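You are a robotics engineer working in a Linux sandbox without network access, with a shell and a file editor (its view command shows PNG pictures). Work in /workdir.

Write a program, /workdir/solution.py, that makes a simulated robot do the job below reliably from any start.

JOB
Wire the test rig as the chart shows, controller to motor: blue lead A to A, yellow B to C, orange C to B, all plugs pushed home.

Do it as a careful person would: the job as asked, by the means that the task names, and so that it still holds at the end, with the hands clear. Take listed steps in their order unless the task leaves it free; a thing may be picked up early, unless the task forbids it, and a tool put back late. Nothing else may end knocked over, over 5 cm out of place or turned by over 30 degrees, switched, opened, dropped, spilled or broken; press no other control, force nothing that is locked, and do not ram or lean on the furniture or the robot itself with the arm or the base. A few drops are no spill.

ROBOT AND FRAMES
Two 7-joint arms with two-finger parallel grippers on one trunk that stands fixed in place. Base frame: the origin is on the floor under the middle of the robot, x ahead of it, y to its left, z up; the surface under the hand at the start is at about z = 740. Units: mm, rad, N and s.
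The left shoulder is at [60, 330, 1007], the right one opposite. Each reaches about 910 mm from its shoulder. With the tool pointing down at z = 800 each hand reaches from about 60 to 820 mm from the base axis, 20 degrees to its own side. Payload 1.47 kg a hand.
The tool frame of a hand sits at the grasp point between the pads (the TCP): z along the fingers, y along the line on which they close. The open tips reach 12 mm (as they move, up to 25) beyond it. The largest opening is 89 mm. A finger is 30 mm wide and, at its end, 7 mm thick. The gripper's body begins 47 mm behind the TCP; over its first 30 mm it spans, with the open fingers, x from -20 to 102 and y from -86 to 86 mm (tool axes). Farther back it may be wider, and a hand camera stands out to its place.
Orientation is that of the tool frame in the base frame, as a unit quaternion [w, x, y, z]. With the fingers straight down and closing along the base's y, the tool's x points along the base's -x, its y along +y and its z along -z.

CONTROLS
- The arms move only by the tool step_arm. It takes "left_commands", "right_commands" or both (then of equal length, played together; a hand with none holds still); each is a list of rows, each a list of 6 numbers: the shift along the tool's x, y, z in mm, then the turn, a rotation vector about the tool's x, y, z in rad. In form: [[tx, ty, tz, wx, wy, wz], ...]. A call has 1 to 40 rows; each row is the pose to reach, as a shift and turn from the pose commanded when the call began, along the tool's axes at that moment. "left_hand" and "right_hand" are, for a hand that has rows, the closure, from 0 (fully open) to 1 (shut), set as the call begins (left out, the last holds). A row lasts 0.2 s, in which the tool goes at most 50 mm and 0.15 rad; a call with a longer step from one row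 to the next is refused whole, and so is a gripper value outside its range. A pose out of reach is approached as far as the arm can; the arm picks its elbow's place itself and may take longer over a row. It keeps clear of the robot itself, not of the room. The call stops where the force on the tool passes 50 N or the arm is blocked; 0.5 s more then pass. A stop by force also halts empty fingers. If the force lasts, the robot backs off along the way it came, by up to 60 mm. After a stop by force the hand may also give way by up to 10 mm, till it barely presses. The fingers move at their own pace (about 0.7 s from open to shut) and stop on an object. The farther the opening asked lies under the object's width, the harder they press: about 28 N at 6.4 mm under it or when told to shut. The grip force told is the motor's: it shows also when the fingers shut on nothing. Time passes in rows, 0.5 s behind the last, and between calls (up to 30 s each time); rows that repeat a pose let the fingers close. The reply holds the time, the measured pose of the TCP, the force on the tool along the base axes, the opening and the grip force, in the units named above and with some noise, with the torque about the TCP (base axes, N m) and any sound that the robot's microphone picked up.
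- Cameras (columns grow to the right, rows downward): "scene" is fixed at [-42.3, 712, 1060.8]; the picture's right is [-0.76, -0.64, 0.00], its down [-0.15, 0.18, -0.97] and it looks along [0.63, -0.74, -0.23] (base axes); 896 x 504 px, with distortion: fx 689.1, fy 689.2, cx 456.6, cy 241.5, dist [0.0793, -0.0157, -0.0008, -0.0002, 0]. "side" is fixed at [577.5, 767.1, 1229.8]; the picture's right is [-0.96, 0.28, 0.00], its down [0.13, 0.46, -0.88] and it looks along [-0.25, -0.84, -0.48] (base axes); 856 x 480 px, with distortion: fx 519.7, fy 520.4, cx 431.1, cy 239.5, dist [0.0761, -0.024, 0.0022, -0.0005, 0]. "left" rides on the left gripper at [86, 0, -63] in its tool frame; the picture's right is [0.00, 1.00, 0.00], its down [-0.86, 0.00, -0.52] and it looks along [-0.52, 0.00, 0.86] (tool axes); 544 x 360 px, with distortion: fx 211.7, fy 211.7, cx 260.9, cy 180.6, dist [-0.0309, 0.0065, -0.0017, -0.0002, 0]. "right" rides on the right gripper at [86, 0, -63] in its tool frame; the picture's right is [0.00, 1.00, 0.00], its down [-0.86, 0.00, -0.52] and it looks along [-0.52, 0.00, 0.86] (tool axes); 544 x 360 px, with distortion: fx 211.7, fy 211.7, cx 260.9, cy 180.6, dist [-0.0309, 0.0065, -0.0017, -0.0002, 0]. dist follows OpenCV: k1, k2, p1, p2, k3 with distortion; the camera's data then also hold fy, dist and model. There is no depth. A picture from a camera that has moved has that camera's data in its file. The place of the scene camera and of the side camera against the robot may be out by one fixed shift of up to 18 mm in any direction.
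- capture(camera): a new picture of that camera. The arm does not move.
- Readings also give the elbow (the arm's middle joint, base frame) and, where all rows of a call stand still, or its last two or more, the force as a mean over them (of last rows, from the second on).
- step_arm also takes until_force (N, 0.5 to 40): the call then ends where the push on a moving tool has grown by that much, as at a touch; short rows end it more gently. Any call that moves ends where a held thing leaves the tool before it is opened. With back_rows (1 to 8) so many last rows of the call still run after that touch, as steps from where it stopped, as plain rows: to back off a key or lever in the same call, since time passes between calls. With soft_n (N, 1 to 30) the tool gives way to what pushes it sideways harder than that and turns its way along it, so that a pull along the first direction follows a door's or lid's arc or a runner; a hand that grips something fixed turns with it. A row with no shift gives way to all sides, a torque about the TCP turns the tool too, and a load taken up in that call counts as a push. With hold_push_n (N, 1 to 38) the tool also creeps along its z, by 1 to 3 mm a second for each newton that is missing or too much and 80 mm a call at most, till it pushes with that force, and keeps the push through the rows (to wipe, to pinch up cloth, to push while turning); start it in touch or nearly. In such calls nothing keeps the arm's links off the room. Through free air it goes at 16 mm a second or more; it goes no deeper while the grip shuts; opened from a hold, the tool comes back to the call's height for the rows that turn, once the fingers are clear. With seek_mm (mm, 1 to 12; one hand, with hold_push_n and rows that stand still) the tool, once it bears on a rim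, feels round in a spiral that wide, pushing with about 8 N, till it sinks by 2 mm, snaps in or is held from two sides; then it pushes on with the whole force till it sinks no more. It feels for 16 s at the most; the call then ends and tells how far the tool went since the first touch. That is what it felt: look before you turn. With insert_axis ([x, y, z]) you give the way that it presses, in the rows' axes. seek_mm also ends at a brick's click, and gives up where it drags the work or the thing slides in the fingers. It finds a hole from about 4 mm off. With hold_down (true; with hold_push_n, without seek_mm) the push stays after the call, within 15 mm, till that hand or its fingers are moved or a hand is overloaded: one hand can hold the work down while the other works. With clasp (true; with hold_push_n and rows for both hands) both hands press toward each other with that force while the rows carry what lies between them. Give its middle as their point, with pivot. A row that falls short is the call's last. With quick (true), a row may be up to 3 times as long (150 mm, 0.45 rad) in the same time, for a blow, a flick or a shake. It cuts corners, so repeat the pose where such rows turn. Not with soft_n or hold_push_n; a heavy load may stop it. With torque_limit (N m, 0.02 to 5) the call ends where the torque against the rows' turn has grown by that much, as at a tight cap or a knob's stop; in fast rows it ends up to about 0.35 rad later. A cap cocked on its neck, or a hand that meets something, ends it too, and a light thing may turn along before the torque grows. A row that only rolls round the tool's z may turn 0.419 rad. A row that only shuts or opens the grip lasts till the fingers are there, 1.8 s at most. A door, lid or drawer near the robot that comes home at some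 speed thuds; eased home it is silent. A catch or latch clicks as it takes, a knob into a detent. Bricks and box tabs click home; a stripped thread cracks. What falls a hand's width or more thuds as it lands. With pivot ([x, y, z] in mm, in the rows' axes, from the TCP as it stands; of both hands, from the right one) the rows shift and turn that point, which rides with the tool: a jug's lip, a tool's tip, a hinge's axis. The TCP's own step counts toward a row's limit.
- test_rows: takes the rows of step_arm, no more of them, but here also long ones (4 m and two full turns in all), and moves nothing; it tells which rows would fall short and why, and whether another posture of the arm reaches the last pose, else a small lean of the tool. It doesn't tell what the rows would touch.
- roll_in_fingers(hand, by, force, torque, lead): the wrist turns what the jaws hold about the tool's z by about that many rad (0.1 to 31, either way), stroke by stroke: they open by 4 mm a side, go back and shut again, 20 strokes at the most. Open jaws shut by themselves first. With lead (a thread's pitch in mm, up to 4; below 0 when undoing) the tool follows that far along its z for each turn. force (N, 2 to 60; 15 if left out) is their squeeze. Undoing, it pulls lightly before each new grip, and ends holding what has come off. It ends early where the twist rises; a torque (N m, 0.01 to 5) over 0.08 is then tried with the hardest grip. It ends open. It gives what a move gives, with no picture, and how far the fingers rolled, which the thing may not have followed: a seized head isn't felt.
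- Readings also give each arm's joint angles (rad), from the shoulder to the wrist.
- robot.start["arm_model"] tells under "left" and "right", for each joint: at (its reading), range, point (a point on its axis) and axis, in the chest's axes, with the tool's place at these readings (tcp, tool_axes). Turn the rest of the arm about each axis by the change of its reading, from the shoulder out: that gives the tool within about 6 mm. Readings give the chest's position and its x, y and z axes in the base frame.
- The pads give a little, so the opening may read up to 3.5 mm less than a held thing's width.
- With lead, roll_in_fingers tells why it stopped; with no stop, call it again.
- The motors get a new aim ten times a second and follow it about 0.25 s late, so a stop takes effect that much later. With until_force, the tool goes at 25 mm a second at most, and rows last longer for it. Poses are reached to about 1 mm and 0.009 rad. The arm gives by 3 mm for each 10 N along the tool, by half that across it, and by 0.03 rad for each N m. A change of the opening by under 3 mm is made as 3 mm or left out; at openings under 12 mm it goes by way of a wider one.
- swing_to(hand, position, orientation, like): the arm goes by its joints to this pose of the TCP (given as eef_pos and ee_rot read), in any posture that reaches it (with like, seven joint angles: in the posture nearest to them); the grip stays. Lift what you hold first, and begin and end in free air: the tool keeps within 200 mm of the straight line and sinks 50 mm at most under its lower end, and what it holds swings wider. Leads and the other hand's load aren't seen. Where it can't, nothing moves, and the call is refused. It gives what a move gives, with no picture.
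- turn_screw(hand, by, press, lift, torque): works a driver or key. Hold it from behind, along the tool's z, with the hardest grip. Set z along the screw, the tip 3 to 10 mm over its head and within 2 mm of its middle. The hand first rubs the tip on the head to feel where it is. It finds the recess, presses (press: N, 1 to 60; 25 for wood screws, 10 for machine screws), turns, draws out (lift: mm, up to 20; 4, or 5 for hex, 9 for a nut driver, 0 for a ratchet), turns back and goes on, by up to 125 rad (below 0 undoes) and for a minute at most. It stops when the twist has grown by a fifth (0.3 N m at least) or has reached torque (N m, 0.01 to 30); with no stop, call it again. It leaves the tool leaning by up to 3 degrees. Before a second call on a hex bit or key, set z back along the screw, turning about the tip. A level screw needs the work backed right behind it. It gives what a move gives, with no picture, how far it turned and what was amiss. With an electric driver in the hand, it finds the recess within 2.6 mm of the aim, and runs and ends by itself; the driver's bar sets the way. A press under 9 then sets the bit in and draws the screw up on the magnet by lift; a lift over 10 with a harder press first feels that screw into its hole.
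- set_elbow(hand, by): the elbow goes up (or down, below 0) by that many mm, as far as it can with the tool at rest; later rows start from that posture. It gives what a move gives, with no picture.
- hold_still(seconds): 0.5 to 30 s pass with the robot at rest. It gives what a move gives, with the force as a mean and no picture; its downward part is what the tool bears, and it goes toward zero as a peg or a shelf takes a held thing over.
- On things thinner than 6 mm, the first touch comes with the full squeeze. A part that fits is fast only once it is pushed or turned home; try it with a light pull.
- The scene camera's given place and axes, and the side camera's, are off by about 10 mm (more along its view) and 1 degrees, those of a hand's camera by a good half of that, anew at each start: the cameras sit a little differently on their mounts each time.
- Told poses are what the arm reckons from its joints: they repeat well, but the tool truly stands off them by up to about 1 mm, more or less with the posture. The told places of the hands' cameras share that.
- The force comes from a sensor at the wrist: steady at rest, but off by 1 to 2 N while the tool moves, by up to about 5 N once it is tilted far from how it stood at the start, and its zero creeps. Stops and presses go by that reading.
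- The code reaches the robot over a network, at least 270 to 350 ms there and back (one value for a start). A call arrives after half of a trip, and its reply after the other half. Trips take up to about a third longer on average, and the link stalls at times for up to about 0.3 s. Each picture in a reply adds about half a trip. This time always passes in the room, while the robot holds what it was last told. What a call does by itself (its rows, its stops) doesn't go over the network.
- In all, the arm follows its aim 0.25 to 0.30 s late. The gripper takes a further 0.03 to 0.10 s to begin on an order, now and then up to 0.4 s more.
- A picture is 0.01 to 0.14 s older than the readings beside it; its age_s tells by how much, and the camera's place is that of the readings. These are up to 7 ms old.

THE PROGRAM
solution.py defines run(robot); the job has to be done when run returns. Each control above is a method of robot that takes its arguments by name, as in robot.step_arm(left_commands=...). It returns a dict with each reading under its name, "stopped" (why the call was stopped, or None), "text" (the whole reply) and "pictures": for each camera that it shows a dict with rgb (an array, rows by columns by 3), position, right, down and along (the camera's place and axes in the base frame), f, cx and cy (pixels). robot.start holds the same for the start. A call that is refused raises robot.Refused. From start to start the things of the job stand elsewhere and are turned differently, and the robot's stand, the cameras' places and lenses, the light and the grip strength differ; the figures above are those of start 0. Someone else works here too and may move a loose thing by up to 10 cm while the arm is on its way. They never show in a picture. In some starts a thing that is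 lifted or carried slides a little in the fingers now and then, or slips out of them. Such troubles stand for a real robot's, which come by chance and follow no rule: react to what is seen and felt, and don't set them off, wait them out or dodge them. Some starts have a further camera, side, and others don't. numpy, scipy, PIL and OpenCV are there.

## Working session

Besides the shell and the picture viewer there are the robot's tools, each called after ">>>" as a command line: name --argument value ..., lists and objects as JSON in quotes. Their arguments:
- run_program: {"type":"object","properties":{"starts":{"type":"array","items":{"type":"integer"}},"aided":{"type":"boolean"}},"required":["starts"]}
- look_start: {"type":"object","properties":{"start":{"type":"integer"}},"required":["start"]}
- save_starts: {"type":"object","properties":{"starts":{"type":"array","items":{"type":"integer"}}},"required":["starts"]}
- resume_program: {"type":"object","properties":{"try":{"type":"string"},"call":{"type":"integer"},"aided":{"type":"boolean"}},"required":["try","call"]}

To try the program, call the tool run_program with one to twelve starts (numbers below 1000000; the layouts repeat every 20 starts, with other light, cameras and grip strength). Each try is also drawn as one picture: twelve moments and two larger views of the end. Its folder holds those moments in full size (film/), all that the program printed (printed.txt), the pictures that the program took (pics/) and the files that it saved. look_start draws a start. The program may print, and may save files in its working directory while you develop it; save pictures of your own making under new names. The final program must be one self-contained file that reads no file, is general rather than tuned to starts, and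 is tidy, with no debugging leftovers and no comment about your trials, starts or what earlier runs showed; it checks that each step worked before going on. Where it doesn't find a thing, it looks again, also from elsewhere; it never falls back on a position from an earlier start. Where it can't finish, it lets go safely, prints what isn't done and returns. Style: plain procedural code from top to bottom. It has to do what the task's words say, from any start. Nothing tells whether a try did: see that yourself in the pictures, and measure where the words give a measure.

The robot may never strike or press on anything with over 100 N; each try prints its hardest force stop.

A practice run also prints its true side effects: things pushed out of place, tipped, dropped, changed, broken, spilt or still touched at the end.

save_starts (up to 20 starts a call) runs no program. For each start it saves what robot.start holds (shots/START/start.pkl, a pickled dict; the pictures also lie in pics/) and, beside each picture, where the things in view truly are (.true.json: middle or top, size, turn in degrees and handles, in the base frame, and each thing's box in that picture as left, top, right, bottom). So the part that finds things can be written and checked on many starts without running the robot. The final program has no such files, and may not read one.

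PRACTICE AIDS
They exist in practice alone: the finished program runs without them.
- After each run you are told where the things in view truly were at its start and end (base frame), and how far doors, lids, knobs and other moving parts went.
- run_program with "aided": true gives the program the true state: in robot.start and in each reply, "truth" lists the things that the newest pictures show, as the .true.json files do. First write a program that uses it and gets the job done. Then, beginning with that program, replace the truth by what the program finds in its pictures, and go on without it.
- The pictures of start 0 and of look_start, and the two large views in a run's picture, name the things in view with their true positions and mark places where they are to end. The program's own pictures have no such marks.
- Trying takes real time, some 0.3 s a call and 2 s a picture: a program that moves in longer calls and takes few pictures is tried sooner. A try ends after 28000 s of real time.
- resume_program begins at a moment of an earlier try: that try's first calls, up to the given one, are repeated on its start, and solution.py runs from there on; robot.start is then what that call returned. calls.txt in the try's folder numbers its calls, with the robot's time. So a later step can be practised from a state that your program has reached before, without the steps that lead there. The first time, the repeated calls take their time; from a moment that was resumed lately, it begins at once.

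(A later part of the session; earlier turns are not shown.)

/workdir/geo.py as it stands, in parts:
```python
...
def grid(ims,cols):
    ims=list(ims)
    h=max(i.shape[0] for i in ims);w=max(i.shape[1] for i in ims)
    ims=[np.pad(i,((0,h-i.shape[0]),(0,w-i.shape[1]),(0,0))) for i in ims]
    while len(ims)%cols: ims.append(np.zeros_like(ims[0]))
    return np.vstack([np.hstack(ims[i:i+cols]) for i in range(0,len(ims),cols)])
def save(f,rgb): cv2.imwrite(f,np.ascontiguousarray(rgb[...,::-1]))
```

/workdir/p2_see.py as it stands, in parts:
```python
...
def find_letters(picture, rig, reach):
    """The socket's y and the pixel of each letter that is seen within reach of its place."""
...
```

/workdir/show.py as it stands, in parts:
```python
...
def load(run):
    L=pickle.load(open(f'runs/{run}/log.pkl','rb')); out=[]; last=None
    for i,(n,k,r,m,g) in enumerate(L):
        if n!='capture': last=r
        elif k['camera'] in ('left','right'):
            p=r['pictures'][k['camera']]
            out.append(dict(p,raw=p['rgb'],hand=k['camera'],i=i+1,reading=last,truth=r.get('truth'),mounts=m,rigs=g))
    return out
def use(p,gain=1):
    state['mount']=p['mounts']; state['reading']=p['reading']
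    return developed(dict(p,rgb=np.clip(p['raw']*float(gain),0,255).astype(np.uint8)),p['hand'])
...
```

```bash
cd /workdir && grep -v "push \[" runs/016_start15/notes.txt | grep -A6 "AGAIN" | cut -c1-230 | sed -n '1,40p' | grep -v "seat\|free\|==\|table"; grep -v "push \[" runs/016_start22/notes.txt | sed -n '/== orange controller/,$p' | cut -c1-150 | head -12; python - <<'E'
exec(open('/workdir/show.py').read())
P=load('016_start22'); ims=[]
for t in (739,743.4,881):
    p=min(P,key=lambda p:abs(p['reading']['time_s']-t)); q=use(p); im=p['raw'].copy(); cv2.putText(im,'t=%.0f'%p['reading']['time_s'],(5,350),0,.6,(255,0,0),2); ims.append(im)
    print([(y,round(float(s),2)) for y,_,s in find_letters(q,p['rigs'],12)])
save('v/a.png',grid(ims,3))
E
```

```text
 223.9 AGAIN 4.12
 233.3 hold [ 1.67  0.13 -0.09] [-0.5  0.7  7.5]
 234.6 hold [ 1.57  0.13 -0.09] [-0.3  0.7 11.9]
 235.9 hold [ 1.47  0.12 -0.09] [-0.1  1.1 16.7]
 237.2 hold [ 1.37  0.12 -0.09] [-2.   1.2 23.8]
 238.5 hold [ 1.27  0.02 -0.09] [-1.   2.1 28. ]
 239.8 hold [ 1.17  0.12 -0.09] [-0.5  2.4 30.9]
--
 361.4 AGAIN 4.33
 370.8 hold [ 1.28 -1.29 -0.69] [-0.9 -1.5  7.8]
 372.1 hold [ 1.28 -1.29 -0.69] [-1.8 -1.4 12.7]
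 373.4 hold [ 1.08 -1.29 -0.59] [-1.4 -1.7 18.9]
 374.8 hold [ 0.98 -1.29 -0.59] [-1.3 -2.7 23.9]
 376.1 hold [ 0.88 -1.29 -0.59] [-0.7 -1.5 27.9]
 377.3 hold [ 0.78 -1.39 -0.59] [-0.8 -1.  31. ]
--
 395.0 AGAIN 4.34
 404.4 hold [-0.27  0.15 -0.7 ] [-0.2 -1.   5.6]
 405.6 hold [-0.37  0.15 -0.7 ] [-2.1 -1.3 12.7]
 406.9 hold [-0.57  0.15 -0.7 ] [-0.5 -1.3 16.8]
 408.2 hold [-0.67  0.15 -0.7 ] [-1.4 -2.6 23.4]
 409.5 hold [-0.77  0.14 -0.7 ] [-1.3 -1.8 28.2]
 410.8 hold [-1.07 -0.06 -0.5 ] [-0.5 -2.4 30.7]
--
 518.7 AGAIN 4.66
 528.8 hold [ 0.55  0.35 -0.09] [-0.8  1.   7. ]
 530.1 hold [ 0.45  0.35 -0.09] [-0.7  1.2 11.3]
 531.5 hold [ 0.25  0.36 -0.09] [-1.2  2.3 17.5]
 532.7 hold [0.15 0.36 0.01] [-1.1  2.8 21.9]
 534.0 hold [0.05 0.36 0.01] [ 0.6  1.6 25.5]
 535.3 hold [-0.05  0.46  0.01] [-0.2  1.5 30. ]
--
 660.4 AGAIN 4.02
 670.6 hold [ 0.93  0.12 -0.3 ] [-1.   0.7  6.7]
 671.9 hold [ 0.83  0.12 -0.3 ] [-1.1  1.3 11.2]
 673.2 hold [ 0.73  0.12 -0.3 ] [-1.2  2.  15.7]
 674.5 hold [ 0.63  0.02 -0.3 ] [-2.1  2.8 22.1]
 675.9 hold [ 0.43  0.12 -0.2 ] [-0.5  1.4 26. ]
 677.1 hold [ 0.33  0.13 -0.2 ] [-0.2  2.  30.6]
--
 703.6 == orange controller C right
 708.3 free orange [(1.85, array([ -82., -199.,  -25.]))]
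 713.4 table orange at [ -81.88 -199.02  -28.11] yaw -50.75 pitch -1.36 match 0.83 | TRUE off [-0.33 -0.47 -1.77] -0.46 0
 719.7 touch [-6.96  0.08 17.53] 
 739.9 rig 4 [ 0.87 -0.51  0.23] -0.17 0.11
 743.4 RIG LOST 2
 751.7 search 0.92 [517.51 -28.19 776.    -1.97]
 767.8 RIG LOST 2
 776.1 search 0.94 [517.46 -28.27 776.    -2.01]
 791.1 RIG LOST 2
 799.4 search 0.94 [517.73 -28.13 776.    -2.  ]
 799.4 REGRASP
[(100, 0.93), (72, 0.95), (44, 0.95), (-44, 0.96)]
[(72, 0.93), (44, 0.94)]
[(72, 0.93), (44, 0.94)]
```

View /workdir/v/a.png

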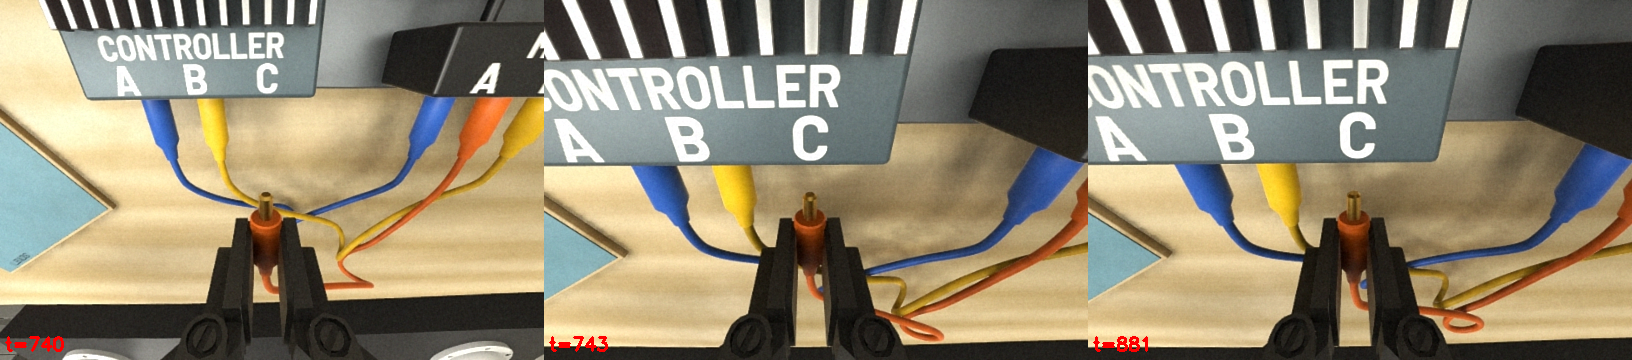

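```bash
cd /workdir; ls; wc -l p1_base.py p2_see.py p3_act.py dbg.py; cat p1_base.py
```

```text
ba0.py
base.py
core0.py
dbg.py
exp1.py
geo.py
kin.py
m1.py
m2.py
mk.sh
mont.py
old_p1.py
old_p2.py
old_p3.py
p1_base.py
p1_v9.py
p2_see.py
p2_v9.py
p3_act.py
p3_v9.py
pics
runs
seat.pkl
shots
show.py
solution.py
start0
stats.py
t1.py
t10.py
t11.py
t12.py
t13.py
t14.py
t15.py
t16.py
t17.py
t18.py
t19.py
t2.py
t20.py
t3.py
t4.py
t5.py
t6.py
t7.py
t8.py
t9.py
tab.py
v
  150 p1_base.py
  268 p2_see.py
  430 p3_act.py
   59 dbg.py
  907 total
"""Wire the motor test rig: blue A to A, yellow B to C, orange C to B.

Lengths are in mm and angles in degrees. A frame is [x, y, z, yaw]. The rig's frame lies
midway between its two socket rows, x pointing into the sockets. A plug's pose is
[x, y, z, yaw, pitch] of its middle, x pointing along the pin.
"""
import cv2
import numpy as np
from scipy.optimize import least_squares
from scipy.spatial.transform import Rotation

LEADS = {"blue": ("controller A", "motor A"), "yellow": ("controller B", "motor C"),
         "orange": ("controller C", "motor B")}
TABLE_Z = 740.0
TABLE_MIDDLE = np.array([520.0, 0.0, TABLE_Z + 36.0, 0.0])
SOCKET_Z = TABLE_Z + 36.0
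SOCKET_Y = {"controller A": 100, "controller B": 72, "controller C": 44,
            "motor A": -44, "motor B": -72, "motor C": -100}
LETTER_X, LETTER_Z = 6.3, 20.0
STROKES = {
    "A": [(-37, 54), (-5, -52), (5, -52), (37, 54), (29, 28), (-29, 28)],
    "B": [(-31, -1), (15, -1), (29, -13), (29, -33), (13, -45), (-31, -45), (-31, 45), (15, 45),
          (31, 32), (31, 12), (15, -1)],
    "C": [(31, -26), (22, -40), (0, -46), (-22, -40), (-31, -22), (-31, 22), (-22, 40), (0, 46),
          (22, 40), (31, 26)]}
PIN_TIP = 23.3
FACE_X, HOME_X = -1.2, -13.8
GRIP_X, GRIP_Z = 7.0, 20.0
REACH = 700.0
SNAG_N, FREE_RIG_N, HELD_RIG_N = 5.0, 14.5, 38.0
CARRY_Z = SOCKET_Z + 65.0
HUE = {"blue": 221, "yellow": 45, "orange": 19}
WOOD = np.array([222.0, 194.0, 149.0], np.float32)
SIDE = {"left": 1, "right": -1}
UP = np.array([0.0, 0.0, 1.0])
state = {}


# Geometry

def wrap(angle):
    return (angle + 180.0) % 360.0 - 180.0


def heading(yaw, pitch=0.0):
    yaw, pitch = np.broadcast_arrays(np.radians(yaw), np.radians(pitch))
    return np.stack([np.cos(yaw) * np.cos(pitch), np.sin(yaw) * np.cos(pitch), np.sin(pitch)], -1)


def bearing(v):
    return np.degrees(np.arctan2(v[1], v[0]))


def place(frame, x, y, z=0.0):
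    """Base coordinates of a point given in a frame."""
    x, y, z = (np.asarray(v, float)[..., None] for v in (x, y, z))
    return frame[:3] + x * heading(frame[3]) + y * heading(frame[3] + 90) + z * UP


def local(frame, point):
    """Frame coordinates of a point given in the base frame."""
    return (point[..., :3] - frame[:3]) @ np.array([heading(frame[3]), heading(frame[3] + 90), UP]).T


# Arms

def tool_axes(yaw, pitch=0.0):
    """Fingers down, with the hand's camera standing out toward yaw and raised by pitch."""
    return np.array([heading(yaw, pitch), heading(yaw - 90), heading(yaw, pitch - 90)]).T


def rotation(hand):
    w, x, y, z = state["reading"][hand + "_ee_rot"]
    return Rotation.from_quat([x, y, z, w]).as_matrix()


def tool(hand):
    return np.r_[state["reading"][hand + "_eef_pos"], bearing(rotation(hand)[:, 0])]


def azimuth(hand, point):
    return bearing(np.asarray(point[:2]) - [60.0, 330.0 * SIDE[hand]])


def span(hand, point):
    return np.linalg.norm(point[..., :2] - [60.0, 330.0 * SIDE[hand]], axis=-1)


def holding(hand):
    return 10.0 < state["reading"][hand + "_finger_gap"] < 15.0


def wrench(hand):
    return np.array([state["reading"][hand + "_ft_force"], state["reading"][hand + "_torque"]], float)


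def row(hand, way, axes):
    """The command for a shift along the base axes that ends with the tool in the given axes."""
    return np.r_[rotation(hand).T @ way, Rotation.from_matrix(rotation(hand).T @ axes).as_rotvec()]


def step(robot, hand, rows, gap=None, **options):
    options[hand + "_commands"] = np.array(rows, float).tolist()
    if gap is not None:
        options[hand + "_hand"] = 1.0 - gap / 89.0
    state["reading"] = robot.step_arm(**options)
    state["snapped"] |= "snap" in str(state["reading"].get("heard"))
    return state["reading"]


def move(robot, hand, target, yaw, pitch=0.0, stride=35.0, **options):
    """Go straight to a pose, turning the way round that the wrist allows. False if stopped."""
    if holding(hand):
        options.setdefault("until_force", SNAG_N)
    for _ in range(6):
        here, axes = tool(hand), rotation(hand)
        wrist = SIDE[hand] * np.degrees(state["reading"][hand + "_joint angles"][6])
        sweep = azimuth(hand, target) - azimuth(hand, here)
        turn = wrap(wrist + yaw - here[3] - sweep) - wrist + sweep
        way, lean = target - here[:3], pitch - np.degrees(np.arcsin(axes[2, 0]))
        count = np.ceil(max(1, np.linalg.norm(way) / stride, np.hypot(turn, 2 * lean) / 7.0))
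        parts = np.arange(1, min(count, 24) + 1) / count
        rows = [row(hand, way * t, tool_axes(here[3] + turn * t, pitch - lean * (1 - t))) for t in parts]
        if step(robot, hand, rows + rows[-1:], **options)["stopped"]:
            return False
        if parts[-1] == 1:
            break
    return True


def shift(robot, hand, way, stride=20.0, **options):
    """Move the tool by a vector without turning it. False if stopped."""
    count = int(np.clip(np.ceil(np.linalg.norm(way) / stride), 1, 39))
    rows = [row(hand, way * k / count, rotation(hand)) for k in range(1, count + 1)]
    return not step(robot, hand, rows + rows[-1:], **options)["stopped"]


def set_fingers(robot, hand, gap):
    step(robot, hand, np.zeros((4, 6)), gap)


def swing(robot, hand, target, yaw):
    """Go to a pose with the arm in one upright plane, so that the elbow stays tucked in."""
    side, toward = SIDE[hand], azimuth(hand, target)
    x, y, z, w = Rotation.from_matrix(tool_axes(yaw)).as_quat()
    like = [-side * np.radians(toward), 0, 0, 2.2, 0, 0.9, side * np.radians(wrap(yaw - toward))]
    state["reading"] = robot.swing_to(hand=hand, position=[float(v) for v in target],
                                      orientation=[float(v) for v in (w, x, y, z)], like=[float(v) for v in like])
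```

```bash
cd /workdir; cat p2_see.py
```

```text
# Pictures

def developed(picture, hand):
    """The picture with its overexposed parts marked and the colour cast, judged by the wooden top, taken out."""
    rgb = picture["rgb"].astype(np.float32)
    hue, saturation, value = cv2.split(cv2.cvtColor(rgb, cv2.COLOR_RGB2HSV))
    wood = (np.abs(hue - 40) < 18) & (np.abs(saturation - 0.37) < 0.2) & (value > 80) & (value < 250)
    gain = WOOD / np.median(rgb[wood], 0) if wood.mean() > 0.02 else 1
    return dict(picture, hand=hand, rgb=rgb * gain, glare=np.clip((rgb[..., 0] - 242) / 8, 0, 1))


def look(robot, hand):
    return developed(robot.capture(camera=hand)["pictures"][hand], hand)


def camera(picture, mount=None):
    """Place and axes of a hand's camera, corrected by how it sits on its mount."""
    mount = state["mount"][picture["hand"]] if mount is None else mount
    axes = np.array([picture["right"], picture["down"], picture["along"]], float).T
    return picture["position"] + axes @ mount[:3], axes @ Rotation.from_rotvec(np.radians(mount[3:])).as_matrix()


def project(picture, points, mount=None):
    eye, axes = camera(picture, mount)
    seen = (points - eye) @ axes
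    x, y = (np.clip(seen[..., k] / np.maximum(seen[..., 2], 1.0), -3, 3) for k in (0, 1))
    r = x * x + y * y
    k1, k2, p1, p2, k3 = picture["dist"]
    radial = 1 + r * (k1 + r * (k2 + r * k3))
    u = (x * radial + 2 * p1 * x * y + p2 * (r + 2 * x * x)) * picture["f"] + picture["cx"]
    v = (y * radial + 2 * p2 * x * y + p1 * (r + 2 * y * y)) * picture["fy"] + picture["cy"]
    return np.stack([u, v], -1)


def sample(image, pixels):
    return cv2.remap(image, pixels.astype(np.float32), None, cv2.INTER_LINEAR)


def plan_grid(half_x, half_y, grain):
    """Coordinates of a top view, with x growing upward and y to the left."""
    nx, ny = int(round(half_x / grain)), int(round(half_y / grain))
    return -grain * np.mgrid[-nx:nx + 1, -ny:ny + 1]


# Finding the rig by the letters that stand over its sockets

def letter_scores(top, letter, grain):
    glyph = np.zeros((161, 201), np.float32)
    cv2.polylines(glyph, [np.array(STROKES[letter], np.int32) + (100, 80)], False, 1.0, 20)
    glyph[:25] = glyph[-25:] = 0
    xs, ys = plan_grid(6, 8, grain)
    pattern = sample(cv2.GaussianBlur(glyph, (0, 0), 3 + 4 * grain), np.stack([100 - 10 * ys, 80 - 10 * xs], -1))
    grit = np.float32(6) * (np.indices(top.shape).sum(0) % 2).astype(np.float32)
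    scores = cv2.matchTemplate(top + grit, pattern, cv2.TM_CCOEFF_NORMED)
    return np.pad(scores, [(n // 2, n // 2) for n in pattern.shape])


def search_rig(picture, middle):
    """The rig's frame where all six letters match best, or None."""
    best, rig = 0.55, None
    xs, ys = plan_grid(160, 280, 1.0)
    grey = picture["rgb"].min(2)
    for z in SOCKET_Z + np.arange(-24, 25, 6):
        for yaw in middle[3] + np.arange(-40, 41, 4):
            frame = np.r_[middle[:2], z, yaw]
            top = sample(grey, project(picture, place(frame, xs + LETTER_X, ys, LETTER_Z)))
            scores = {k: cv2.dilate(letter_scores(top, k, 1.0), np.ones((5, 3), np.uint8)) for k in STROKES}
            total = cv2.blur(sum(np.roll(scores[name[-1]], y, 1) for name, y in SOCKET_Y.items()) / 6, (3, 3))
            if total.max() > best:
                best, rig = total.max(), np.r_[place(frame, xs.flat[total.argmax()], ys.flat[total.argmax()]), yaw]
    note("search", best, rig)
    return rig


def find_letters(picture, rig, reach):
    """The socket's y and the pixel of each letter that is seen within reach of its place."""
    found = []
    xs, ys = plan_grid(reach + 6, reach + 8, 0.25)
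    for name, y in SOCKET_Y.items():
        top = sample(picture["rgb"].min(2), project(picture, place(rig, xs + LETTER_X, ys + y, LETTER_Z)))
        scores = letter_scores(top, name[-1], 0.25)
        i, j = np.unravel_index(scores.argmax(), scores.shape)
        if scores[i, j] > 0.8 and max(abs(xs[i, j]), abs(ys[i, j])) < reach:
            dx, dy = (0.125 * (c - a) / (a - 2 * b + c - 1e-9) for a, b, c in (scores[i - 1:i + 2, j], scores[i, j - 1:j + 2]))
            found.append((y, project(picture, place(rig, xs[i, j] + dx + LETTER_X, ys[i, j] + dy + y, LETTER_Z)), scores[i, j]))
    return found


def fit_rig(views, rig, mount, looseness):
    """The rig's frame and the camera's mount that best explain the letters seen."""
    def misfit(v):
        terms = [(v[4:7] - mount[:3]) / (25 * looseness), (v[7:] - mount[3:]) / (2.5 * looseness), [v[2] - SOCKET_Z]]
        terms += [project(picture, place(v, LETTER_X, y, LETTER_Z), v[4:]) - pixel
                  for picture, letters in views for y, pixel, _ in letters]
        return np.concatenate(terms)
    fit = least_squares(misfit, np.r_[rig, mount], loss="soft_l1", f_scale=0.5)
    return fit.x[:4], fit.x[4:], np.sqrt(np.mean(fit.fun[7:] ** 2))


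# Finding plugs

def tint(picture, colour):
    """How well each pixel has a lead's colour, from 0 to 1. Glare makes warm colours yellower and paler."""
    hue, saturation, value = cv2.split(cv2.cvtColor(picture["rgb"], cv2.COLOR_RGB2HSV))
    glare = picture["glare"]
    off = np.abs(wrap(hue - HUE[colour] - 8 * glare)) - 5 * glare
    strength = np.clip((saturation - 0.42 + 0.06 * glare) / 0.16, 0, 1)
    return (np.clip(2 - off / 7, 0, 1) * strength * (value > 25)).astype(np.float32)


def spot_plugs(picture, colour):
    """Score and rough frame of each plug of this colour, taken to lie on the table."""
    eye = camera(picture)[0]
    middle, reach = np.r_[eye[:2], TABLE_Z + 10, 0], 1.3 * (eye[2] - TABLE_Z)
    xs, ys = plan_grid(reach + 40, reach + 40, 1.5)
    top = sample(tint(picture, colour), project(picture, place(middle, xs, ys)))
    u, v = plan_grid(39, 39, 1.5)
    yaws, scores = np.arange(-180, 180, 10), []
    for yaw in yaws:
        along, across, _ = np.moveaxis(local(np.r_[0, 0, 0, yaw], np.stack([u, v, 0 * u], -1)), -1, 0)
        across = np.abs(across)
        radius = np.interp(along, [-23, -17, -13, 12, 13], [2.2, 4.2, 6.2, 6.2, 2.5])
        parts = [(0.85, (across < radius - 0.7) & (along > -20) & (along < 11)),
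                 (0.15, (across < 2) & (along > -32) & (along < -20)),
                 (-0.8, (across > radius + 3) & (across < radius + 7) & (along > -30) & (along < 23)),
                 (-0.4, (across < 4) & (along > 27) & (along < 38))]
        scores.append(cv2.filter2D(top, -1, sum(weight * part / part.sum() for weight, part in parts)))
    best = np.max(scores, 0) * (np.hypot(xs, ys) < reach)
    peaks = np.argwhere((best == cv2.dilate(best, np.ones((15, 15), np.uint8))) & (best > 0.6))
    peaks = sorted(peaks, key=lambda peak: -best[tuple(peak)])[:6]
    return [(best[i, j], np.r_[place(middle, xs[i, j], ys[i, j]), yaws[np.argmax([s[i, j] for s in scores])]])
            for i, j in peaks]


# Stretches of a plug's outline from tip to tail, each from a first to a last value of: place along the
# plug, radius, how far round the rim it lies, and slope of the surface; then the number of samples.
OUTLINE = [((23.3, 2.4, 1, 0), (22.4, 2.5, 0, 0), 5), ((22.4, 2.5, 0, 0), (18, 2.5, 0, 0), 3),
           ((12, 6.2, 0.87, 0), (12, 6.2, 0, 0), 10), ((11, 6.2, 0, 0), (-12, 6.2, 0, 0), 8),
           ((-13, 6.2, -0.3, 0), (-13, 6.2, -0.8, 0), 4), ((-13, 6.2, 0, -0.57), (-16.5, 4.2, 0, -0.57), 4),
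           ((-18, 3.9, 0, -0.2), (-23.5, 2.9, 0, -0.2), 4), ((-23.5, 2.9, -0.1, 0), (-23.5, 2.9, -0.6, 0), 2)]


def outline(picture, poses, offset, stretches=OUTLINE):
    """Pixels along both sides of the outline, for many poses of a plug at once."""
    rows = np.vstack([np.array(a) + np.outer((np.arange(n) + offset) / n, np.subtract(b, a)) for a, b, n in stretches])
    along, radius, rim, slope = rows.T
    axis = heading(poses[:, 3], poses[:, 4])[:, None]
    points = poses[:, None, :3] + along[:, None] * axis
    sight = points - camera(picture)[0]
    across = np.cross(axis, sight) + 1e-9
    lean = (sight * axis).sum(-1) / np.linalg.norm(across, axis=-1)
    across /= np.linalg.norm(across, axis=-1, keepdims=True)
    k = np.clip(rim + slope * np.abs(lean), -0.8, 1)
    points += (radius * k * np.sign(lean))[..., None] * np.cross(axis, across)
    width = (radius * np.sqrt(1 - k * k))[..., None] * across
    return project(picture, points + width), project(picture, points - width)


# Images that are low on a plug and about 1 higher beside it

def loose_contrast(picture, colour):
    return 1 - np.maximum(tint(picture, colour), tint(picture, "yellow"))


def held_contrast(picture, colour):
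    least = picture["rgb"].min(2)
    for other in {"blue", "orange"} - {colour}:
        least = np.maximum(least, 80 * tint(picture, other))
    return 2 * least / (cv2.blur(cv2.dilate(least, np.ones((9, 9), np.uint8)), (15, 15)) + 50)


def seated_contrast(picture):
    chroma = np.ptp(picture["rgb"], axis=2)
    return -1.5 * chroma / (cv2.blur(cv2.dilate(chroma, np.ones((15, 15), np.uint8)), (15, 15)) + 20)


def outline_match(picture, contrast, poses, reach, stretches):
    """How clearly the contrast image rises across the outline, from 0 to 1."""
    contrast = cv2.GaussianBlur(contrast, (0, 0), 0.5 * reach)
    total = 0
    for sign, a, b in zip((1, -1), outline(picture, poses, 0.5, stretches), outline(picture, poses, 0.6, stretches)):
        normal = (b - a)[..., ::-1] * [-sign, sign]
        normal *= reach / (np.linalg.norm(normal, axis=-1, keepdims=True) + 1e-9)
        edge = sample(contrast, a + normal) - sample(contrast, a - normal)
        total += np.tanh(2 * np.maximum(edge, 0)).mean(1) / 2
    return total


def fit_plug(views, guess, spread, stretches=OUTLINE):
    """The pose near a guess whose outline best fits pairs of picture and contrast image, and how well it does."""
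    random = np.random.default_rng(0)
    mean, covariance = np.zeros(5), np.eye(5)
    for reach in (4, 3, 3, 2.5, 2, 2, 1.5, 1.5, 1.2, 1.2, 1, 1):
        draws = random.multivariate_normal(mean, covariance, 800)
        offsets = draws * spread
        poses = np.c_[place(guess, *offsets.T[:3]), guess[3] + offsets[:, 3], offsets[:, 4]]
        match = np.mean([outline_match(*view, poses, reach, stretches) for view in views], 0)
        best = np.argsort(match - 0.004 * (draws ** 2).sum(1))[-50:]
        mean, covariance = draws[best].mean(0), 1.5 * np.cov(draws[best].T)
    return poses[best].mean(0), match[best].mean()


def free_plugs(picture, colour):
    """Poses of the plugs of this colour that lie loose in the picture, the clearest first."""
    rig, found = state["rig"], []
    seated = [project(picture, place(rig, np.arange(-40, 0, 5), SOCKET_Y[name]))
              for name in LEADS[colour] if name in state["filled"]]
    for score, frame in spot_plugs(picture, colour):
        x, y, _ = local(rig, frame)
        pixel = project(picture, frame[:3])
        if (x > 0 and abs(y) < 130) or (x > 150 and abs(y) < 230) or any(np.linalg.norm(s - pixel, axis=1).min() < 8 for s in seated):
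            continue
        pose, match = fit_plug([(picture, loose_contrast(picture, colour))], frame, [3, 3, 2, 6, 3])
        if score + match > 1.2:
            found.append((score + match, pose))
    note("free", colour, [(round(float(s), 2), local(rig, p).round()) for s, p in found])
    return sorted(found, key=lambda item: -item[0])


def lying_plug(above, close, colour, plug):
    """The pose of a loose plug from two pictures; on top of leads it lies higher up the line of sight."""
    views = [(picture, loose_contrast(picture, colour)) for picture in (above, close)]
    sight, fits = camera(above)[0] - plug[:3], []
    for height, tilt, doubt in ((0, 4, 0), (5, 12, 0.05), (15, 12, 0.05), (25, 12, 0.05)):
        pose, match = fit_plug(views, np.r_[plug[:3] + sight * height / sight[2], plug[3]], [3, 2, 4, 3, tilt])
        fits.append((pose, match - doubt))
        if match > 0.72:
            break
    return max(fits, key=lambda fit: fit[1])


def held_plug(picture, colour, hand, reach=None):
    """Where the pin's tip is along the tool's axes, and the plug's pitch in the level hand."""
    x, spread = (GRIP_X, [3, 1, 1.6, 2, 10]) if reach is None else (reach - PIN_TIP, [0.4, 1, 3, 2, 10])
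    guess = np.r_[place(hand, x, 0, -GRIP_Z), hand[3]]
    pose, match = fit_plug([(picture, held_contrast(picture, colour))], guess, spread)
    check_hand(picture["hand"], hand, pose, match)
    return tool_axes(hand[3]).T @ (pose[:3] + PIN_TIP * heading(pose[3], pose[4]) - hand[:3]), pose[4]


def seat_gap(picture, colour, name):
    """How far a plug of this colour stands out from home in a socket; None if there is none."""
    rig, y = state["rig"], SOCKET_Y[name]
    barrel = place(rig, *np.mgrid[-24:-10, y - 3:y + 4])
    if sample(tint(picture, colour), project(picture, barrel)).mean() < 0.5:
        return None
    guess = np.r_[place(rig, HOME_X - 2, y), rig[3]]
    pose, match = fit_plug([(picture, seated_contrast(picture))], guess, [3, 1, 0.4, 2, 2], OUTLINE[2:])
    note("seat", name, local(rig, pose) - [HOME_X, y, 0], "match", match)
    return HOME_X - local(rig, pose)[0]


def clear_spot(picture, y):
    """A new place in front of the rig, near y and within reach, where no lead or board lies under the fingers."""
    rig = state["rig"]
    xs, ys = plan_grid(130, 200, 2.0)
    hue, saturation, _ = cv2.split(cv2.cvtColor(picture["rgb"], cv2.COLOR_RGB2HSV))
    taken = np.max([tint(picture, colour) for colour in HUE] + [(np.abs(hue - 195) < 20) & (saturation > 0.3)], 0)
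    clutter = sum(0.1 * (np.hypot(xs - x, ys - aside) < 30) for x, aside in state["spots"])
    for z in (TABLE_Z - SOCKET_Z + 3, -10):
        pixels = project(picture, place(rig, xs, ys, z))
        clutter += cv2.blur(sample(taken, pixels) + 1 - sample(np.ones_like(taken), pixels), (27, 23))
    stretch = np.maximum(span(picture["hand"], place(rig, xs, ys)) - (REACH - 30), 0)
    cost = np.hypot(xs + 45, ys - y) + 1500 * clutter + 50 * stretch
    best = np.where((xs < -45) & (xs > -100) & (np.abs(ys) < 180), cost, np.inf).argmin()
    note("spot", xs.flat[best], ys.flat[best], clutter.flat[best])
    state["spots"].append((xs.flat[best], ys.flat[best]))
    return place(rig, xs.flat[best], ys.flat[best], TABLE_Z + 6 - SOCKET_Z)
```

```bash
cd /workdir; cat p3_act.py
```

```text
# Getting about

def rise(robot, hand, z):
    if tool(hand)[2] < z - 1:
        shift(robot, hand, UP * (z - tool(hand)[2]))


def let_go(robot, hand, gap):
    set_fingers(robot, hand, gap)
    rise(robot, hand, CARRY_Z)


def park(robot, hand):
    rise(robot, hand, TABLE_Z + 170)
    target = np.array([360.0, 350.0 * SIDE[hand], TABLE_Z + 230])
    try:
        swing(robot, hand, target, 0.0)
    except robot.Refused:
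        move(robot, hand, target, 0.0)


def travel(robot, hand, target, yaw, pitch=0.0, **options):
    """Go to a pose above the work, by way of the parking place if the elbow has swung out."""
    if abs(state["reading"][hand + "_joint angles"][2]) > 1 and not holding(hand):
        park(robot, hand)
    rise(robot, hand, min(target[2], CARRY_Z))
    return move(robot, hand, target, yaw, pitch, **options)


def choose_hand(robot, *points):
    """The hand that reaches these points best; the other one is parked."""
    def strain(hand):
        far = max(span(hand, point) for point in points)
        return far - 60 * (hand == state["hand"] and far < REACH - 30)
    return switch_to(robot, min(SIDE, key=strain))


def switch_to(robot, hand):
    if state["hand"] not in (hand, None):
        park(robot, state["hand"])
    state["hand"] = hand
    return hand


# Keeping track of the rig

def calibrate(robot, hand):
    """Look at the rig's letters from several poses, to place both the rig and the hand's camera."""
    side, views, error = SIDE[hand], [], np.inf
    for x, y, z, turn in ((0, 0, 130, 0), (-10, 0, 110, -50), (-10, 0, 110, 100), (-85, 30, 110, 0),
                          (-30, -70, 70, 0), (-30, 70, 70, 0)):
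        rig = state["rig"]
        travel(robot, hand, place(rig, x, y * side, z), rig[3] + turn * side, gap=89)
        picture = look(robot, hand)
        letters = find_letters(picture, rig, 9) if views else []
        if len(letters) < 3:
            rig, views = search_rig(picture, rig), []
            letters = [] if rig is None else find_letters(picture, rig, 6)
        if len(letters) < 3:
            return False
        views.append((picture, letters))
        state["rig"], state["mount"][hand], error = fit_rig(views, rig, np.zeros(6), 1.0)
    note("cal", hand, [len(v[1]) for v in views], state["rig"], state["mount"][hand], error)
    return len(views) > 4 and error < 0.6


def track_rig(picture, rig):
    """Bring the rig's frame up to date from a picture. False if the rig is not near the given frame."""
    letters = find_letters(picture, rig, 12)
    if len(letters) < 3:
        note("RIG LOST", len(letters))
        return False
    rig, _, error = fit_rig([(picture, letters)], rig, state["mount"][picture["hand"]], 1e-4)
    check_rig(letters, rig, error)
    if error < 1:
        state["rig"] = rig
    return error < 1


def look_for_rig(robot, hand):
    for x, y in ((-50, 0), (10, 0), (-50, 120), (-50, -120), (-140, 0)):
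        travel(robot, hand, place(state["rig"], x, y, 150), state["rig"][3])
        picture = look(robot, hand)
        rig = search_rig(picture, state["rig"])
        if rig is not None and track_rig(picture, rig):
            return True
    return False


def get_bearings(robot):
    """Find the rig and calibrate both hands' cameras on it."""
    for hand in SIDE:
        rig = search_rig(developed(robot.start["pictures"][hand], hand), TABLE_MIDDLE)
        if rig is not None:
            break
    for hand in SIDE:
        park(robot, hand)
    state["rig"], seen = (TABLE_MIDDLE, False) if rig is None else (rig, True)
    for hand in ("right", "left"):
        switch_to(robot, hand)
        for _ in range(4):
            seen = (seen or look_for_rig(robot, hand)) and calibrate(robot, hand)
            if seen:
                break
        else:
            return False
    return True


# Handling plugs

def find_plug(robot, colour, hint):
    """Look for the lead's loose plugs, first near the hint, and give the one nearest to the rig."""
    rig = state["rig"]
    views = [(30, 300, 130), (30, -300, 130), (-70, 0, 130), (-70, 190, 130), (-70, -190, 130),
             (-170, 0, 200), (40, 330, 300), (40, -290, 300)]
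    for x, y, z in ([] if hint is None else [(hint[0] - 20, hint[1], 130)]) + views:
        target = place(rig, x, y, z)
        hand = choose_hand(robot, target)
        travel(robot, hand, target, rig[3], gap=29)
        found = free_plugs(look(robot, hand), colour)
        if found:
            clear = [pose for score, pose in found if score > found[0][0] - 0.25]
            return min(clear, key=lambda pose: abs(local(rig, pose)[1]))
    return None


def pick_up(robot, hand, colour, plug, gap, slack):
    """Take a loose plug by its barrel, pin toward the hand's camera, at most slack short of a full grip."""
    for _ in range(3):
        travel(robot, hand, place(plug, -70, 0, 95), plug[3], gap=gap)
        above = look(robot, hand)
        near = [pose for _, pose in free_plugs(above, colour)]
        if not near:
            return False
        aimed, plug = plug, min(near, key=lambda pose: np.linalg.norm(pose[:2] - plug[:2]))
        if np.linalg.norm(plug[:2] - aimed[:2]) > 20 or abs(wrap(plug[3] - aimed[3])) > 25:
            note("PLUG MOVED", local(aimed, plug), wrap(plug[3] - aimed[3]))
            continue
        move(robot, hand, place(plug, -GRIP_X, 0, 62), plug[3], until_force=10)
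        seen, match = lying_plug(above, look(robot, hand), colour, plug)
        check_table(colour, seen, match)
        if match > 0.55:
            break
    else:
        return False
    if not move(robot, hand, place(seen, -GRIP_X, 0, GRIP_Z + 9), seen[3], until_force=6):
        return False
    hanging = shift(robot, hand, -UP * 14, stride=1.5, until_force=4)
    note("touch", local(seen, tool(hand)), "HANGING" * hanging)
    if local(seen, tool(hand))[2] > GRIP_Z + slack:
        return False
    shift(robot, hand, UP * (4.0 if hanging else 0.8))
    set_fingers(robot, hand, 0)
    return holding(hand)


def lift_clear(robot, hand):
    """Draw the held plug back from the sockets, if it is there, and lift it. False if it snags or slips out."""
    x, y, z = local(state["rig"], tool(hand))
    if z < 5:
        shift(robot, hand, UP * 8)
    elif x > -50 and abs(y) < 115:
        shift(robot, hand, heading(state["rig"][3]) * (-55 - x), stride=5)
    return holding(hand) and move(robot, hand, np.r_[tool(hand)[:2], CARRY_Z], tool(hand)[3]) and holding(hand)


def set_on_table(robot, hand, y, force):
    """Bring the held plug down on a clear part of the table near the rig's y; if its lead snags, right there."""
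    rig = state["rig"]
    if lift_clear(robot, hand) and move(robot, hand, tool(hand)[:3], rig[3]):
        spot = clear_spot(look(robot, hand), y) - GRIP_X * heading(rig[3])
        move(robot, hand, np.r_[spot[:2], CARRY_Z], rig[3])
    if holding(hand):
        shift(robot, hand, UP * min(TABLE_Z + GRIP_Z + 30 - tool(hand)[2], -1), until_force=8)
        shift(robot, hand, -UP * 32, stride=2, until_force=force)
        note("laid", local(rig, tool(hand)), wrench(hand)[0])


def carry(robot, hand, name):
    """Bring the held plug in front of its socket, and give a picture of both; None if that fails."""
    for _ in range(3):
        rig, y = state["rig"], SOCKET_Y[name]
        if not lift_clear(robot, hand):
            note("SNAG" * holding(hand), "lift")
            return None
        aside = local(rig, tool(hand))[1]
        for stop in [np.sign(aside) * 160] * int(abs(aside) > 170) + [y]:
            target = place(rig, -60, stop, CARRY_Z - SOCKET_Z)
            if span(hand, target) > REACH - 20 or not move(robot, hand, target, rig[3]) or not holding(hand):
                note("SNAG" * holding(hand), "carry")
                return None
        if track_rig(look(robot, hand), rig):
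            move(robot, hand, place(state["rig"], -54, y, GRIP_Z), state["rig"][3], until_force=12)
            picture = look(robot, hand)
            if holding(hand) and track_rig(picture, state["rig"]):
                return picture
        if not lift_clear(robot, hand) or not look_for_rig(robot, hand):
            return None
    return None


def measure_pin(robot, hand, colour, name, picture):
    """The pin's tip in the tool's axes and the plug's pitch; None if it sits too crooked to go in."""
    rig, y, seen_from = state["rig"], SOCKET_Y[name], tool(hand)
    tip, pitch = held_plug(picture, colour, seen_from)
    if not -24 < pitch < 16:
        return None
    # The picture gives the direction of the tip, and a touch on the bare face above the socket its distance.
    move(robot, hand, place(rig, -8, y, 13) - tool_axes(rig[3]) @ tip, rig[3], until_force=8)
    if shift(robot, hand, heading(rig[3]) * 17, stride=1, until_force=3.5) or not holding(hand):
        return None
    reach = FACE_X - local(rig, tool(hand))[0]
    note("reach", reach - tip[0])
    shift(robot, hand, heading(rig[3]) * -5)
    if abs(reach - tip[0]) > 8:
        return None
    tip, pitch = held_plug(picture, colour, seen_from, reach)
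    return (tip, pitch) if -20 < pitch < 13 else None


def pin_depth(hand, tip):
    return local(state["rig"], tool(hand)[:3] + rotation(hand) @ tip)[0]


def press(robot, hand, grip, advance):
    """Take one step along the socket, and give the push.

    The arm bends under load, so the step also gives way to the side force and the bending moment on the pin.
    """
    inward = heading(state["rig"][3])
    force, torque = wrench(hand) - grip["unloaded"]
    moment = torque - np.cross(rotation(hand) @ grip["tip"] - 4 * inward, force) / 1000
    grip["axes"] = Rotation.from_rotvec(0.08 * moment).as_matrix() @ grip["axes"]
    command = row(hand, advance * inward + 0.2 * (force - inward * (inward @ force)), grip["axes"])
    step(robot, hand, [np.r_[command[:3], np.clip(command[3:], -0.05, 0.05)]] * 3)
    check_push(hand, grip)
    return -inward @ (wrench(hand) - grip["unloaded"])[0]


def ease_off(robot, hand, grip):
    for _ in range(4):
        force = (wrench(hand) - grip["unloaded"])[0]
        if np.linalg.norm(force) < 4.5:
            break
        press(robot, hand, grip, 0.4 * heading(state["rig"][3]) @ force)


def start_pin(robot, hand, grip):
    """Set the pin into the socket's mouth, feeling round for it if the pin lands on the rim."""
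    for _ in range(8):
        push = press(robot, hand, grip, 2.5)
        if push > 8 or pin_depth(hand, grip["tip"]) > 3 or not holding(hand):
            break
    if pin_depth(hand, grip["tip"]) < 2 and holding(hand):
        ease_off(robot, hand, grip)
        inward = rotation(hand).T @ heading(state["rig"][3])
        step(robot, hand, np.zeros((3, 6)), hold_push_n=9, seek_mm=5, insert_axis=inward.tolist())
        note("SEEK", pin_depth(hand, grip["tip"]))
    if pin_depth(hand, grip["tip"]) >= 2 and holding(hand):
        return True
    ease_off(robot, hand, grip)
    return False


def push_home(robot, hand, grip, limit):
    """Push harder step by step till the plug snaps in, and a little more till it bottoms."""
    for _ in range(20):
        push = press(robot, hand, grip, 2.0)
        if state["snapped"] or push > limit or pin_depth(hand, grip["tip"]) > 12 or not holding(hand):
            break
    for _ in range(2 * state["snapped"]):
        press(robot, hand, grip, 2.0)
    ease_off(robot, hand, grip)


def plug_in(robot, hand, colour, name):
    """Carry the held plug to its socket and push it in. False if the pin never got into the socket."""
    for _ in range(3):
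        picture = carry(robot, hand, name)
        if picture is None:
            return False
        pin = measure_pin(robot, hand, colour, name, picture)
        if pin is None:
            # Pressed on the table, a crooked plug turns level in the fingers.
            note("LEVEL")
            set_on_table(robot, hand, SOCKET_Y[name], 18)
            continue
        rig, (tip, pitch) = state["rig"], pin
        lean = -min(pitch, 10)
        axes = tool_axes(rig[3], lean)
        if not move(robot, hand, place(rig, -4, SOCKET_Y[name]) - axes @ tip, rig[3], lean, stride=8):
            continue
        grip, state["snapped"] = {"tip": tip, "axes": axes, "unloaded": wrench(hand)}, False
        if start_pin(robot, hand, grip):
            push_home(robot, hand, grip, FREE_RIG_N)
            return True
    return False


def hold_rig(robot, hand, y):
    """Press the rig down with the shut fingertips on a box's top, leaning away from the other hand."""
    rig = state["rig"]
    yaw = rig[3] + 90 * SIDE[hand]
    target = place(rig, 13, y, LETTER_Z) - tool_axes(yaw, -15) @ [15, 0, 25]
    if not travel(robot, hand, target + UP * 50, yaw, -15, gap=0):
        return False
    unloaded = wrench(hand)[0]
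    if move(robot, hand, target - UP * 6, yaw, -15, stride=10, until_force=4) or tool(hand)[2] > target[2] + 5:
        return False
    for _ in range(10):
        missing = 36 * UP + 5 * heading(rig[3]) - (wrench(hand)[0] - unloaded)
        if np.linalg.norm(missing) < 6 or not shift(robot, hand, -np.clip(0.25 * missing, -3.5, 3.5)):
            break
        note("hold", local(np.r_[target, rig[3]], tool(hand)), wrench(hand)[0] - unloaded)
    return (wrench(hand)[0] - unloaded)[2] > 15


def push_again(robot, hand, name, gap):
    """Push home a plug that hangs in its socket, while the other hand holds the rig. False if none is there."""
    rig, helper = state["rig"], "left" if hand == "right" else "right"
    target = place(rig, HOME_X - gap - GRIP_X, SOCKET_Y[name], GRIP_Z)
    if hold_rig(robot, helper, SOCKET_Y[name] + 140 * SIDE[helper]) and move(robot, hand, target + UP * 45, rig[3], gap=20):
        grip = {"tip": np.array([GRIP_X + PIN_TIP, 0, GRIP_Z]), "axes": tool_axes(rig[3]), "unloaded": wrench(hand)}
        if move(robot, hand, target, rig[3], until_force=6):
            set_fingers(robot, hand, 0)
        if holding(hand):
            push_home(robot, hand, grip, HELD_RIG_N)
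    empty = state["reading"][hand + "_finger_gap"] < 8
    note("held", local(state["rig"], tool(helper)), wrench(helper)[0])
    let_go(robot, hand, 20)
    park(robot, helper)
    return not empty


def inspect(robot, hand, colour, name):
    """Look down on a socket, and give how far its plug stands out from home; None if it is empty."""
    for _ in range(3):
        travel(robot, hand, place(state["rig"], -85, SOCKET_Y[name], 65), state["rig"][3], 18, gap=29)
        picture = look(robot, hand)
        if track_rig(picture, state["rig"]):
            return seat_gap(picture, colour, name)
        look_for_rig(robot, hand)
    return None


def secure(robot, colour, name, snapped):
    """Note whether the socket has a plug and whether that is home, after pushing again on one that is not."""
    hand = switch_to(robot, "left" if SOCKET_Y[name] > 0 else "right")
    for pushes_left in (2, 1, 0):
        gap = inspect(robot, hand, colour, name)
        if gap is None:
            break
        state["filled"][name] = gap < (2.0 if snapped else 0.8)
        if state["filled"][name] or not pushes_left:
            return
        note("AGAIN", gap)
        state["snapped"] = False
        if not push_again(robot, hand, name, gap):
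            break
        snapped = state["snapped"]
    state["filled"].pop(name, None)


def wire_lead(robot, colour):
    """Plug in the lead's loose ends, the socket on the lead's own side first."""
    hint, misses = None, 0
    for _ in range(12):
        open_ends = [name for name in LEADS[colour] if name not in state["filled"]]
        plug = find_plug(robot, colour, hint) if open_ends else None
        if plug is None:
            return
        hint = local(state["rig"], plug)
        name = min(open_ends, key=lambda end: abs(SOCKET_Y[end] - hint[1]))
        socket = place(state["rig"], -20, SOCKET_Y[name])
        hand = choose_hand(robot, plug, socket)
        note("==", colour, name, hand)
        gap = (23, 18, 34)[misses % 3]
        state["snapped"] = False
        if not pick_up(robot, hand, colour, plug, gap, 3 if misses < 3 else 7.5):
            note("MISSED")
            misses += 1
            let_go(robot, hand, gap)
        elif plug_in(robot, hand, colour, name):
            let_go(robot, hand, 20)
            hint = (-70, SOCKET_Y[name])
        else:
            note("REGRASP" if holding(hand) else "DROPPED")
            set_on_table(robot, hand, hint[1] if span(hand, socket) < REACH - 20 else 0, 5)
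            let_go(robot, hand, 26)
            hint = local(state["rig"], tool(hand))
        secure(robot, colour, name, state["snapped"])
        if name in state["filled"]:
            hint, misses = (-70, np.sign(SOCKET_Y[name]) * 190), 0


def unfinished():
    return [colour + " lead in " + name for colour in LEADS for name in LEADS[colour] if not state["filled"].get(name)]


def wire_rig(robot):
    """Wire the leads in order, look all plugs over, and go round again while something is amiss."""
    for _ in range(3):
        for colour in LEADS:
            wire_lead(robot, colour)
        colours = {name: colour for colour in LEADS for name in LEADS[colour]}
        for name in sorted(SOCKET_Y, key=lambda end: -SIDE[state["hand"]] * SOCKET_Y[end]):
            secure(robot, colours[name], name, state["filled"].get(name))
        if not unfinished() or not look_for_rig(robot, state["hand"]):
            return


def run(robot):
    state.update(reading=robot.start, mount={hand: np.zeros(6) for hand in SIDE}, hand=None, snapped=False,
                 filled={}, spots=[])
    try:
        if get_bearings(robot):
            wire_rig(robot)
        else:
            print("The rig was not found.")
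    except robot.Refused as refusal:
        print("A move was refused:", refusal)
    hand = state["hand"]
    if hand is not None and holding(hand):
        shift(robot, hand, -UP * (tool(hand)[2] - TABLE_Z), until_force=5)
        let_go(robot, hand, 20)
    switch_to(robot, None)
    print("Not done: " + ", ".join(unfinished()) if unfinished() else "All six plugs are home.")
```

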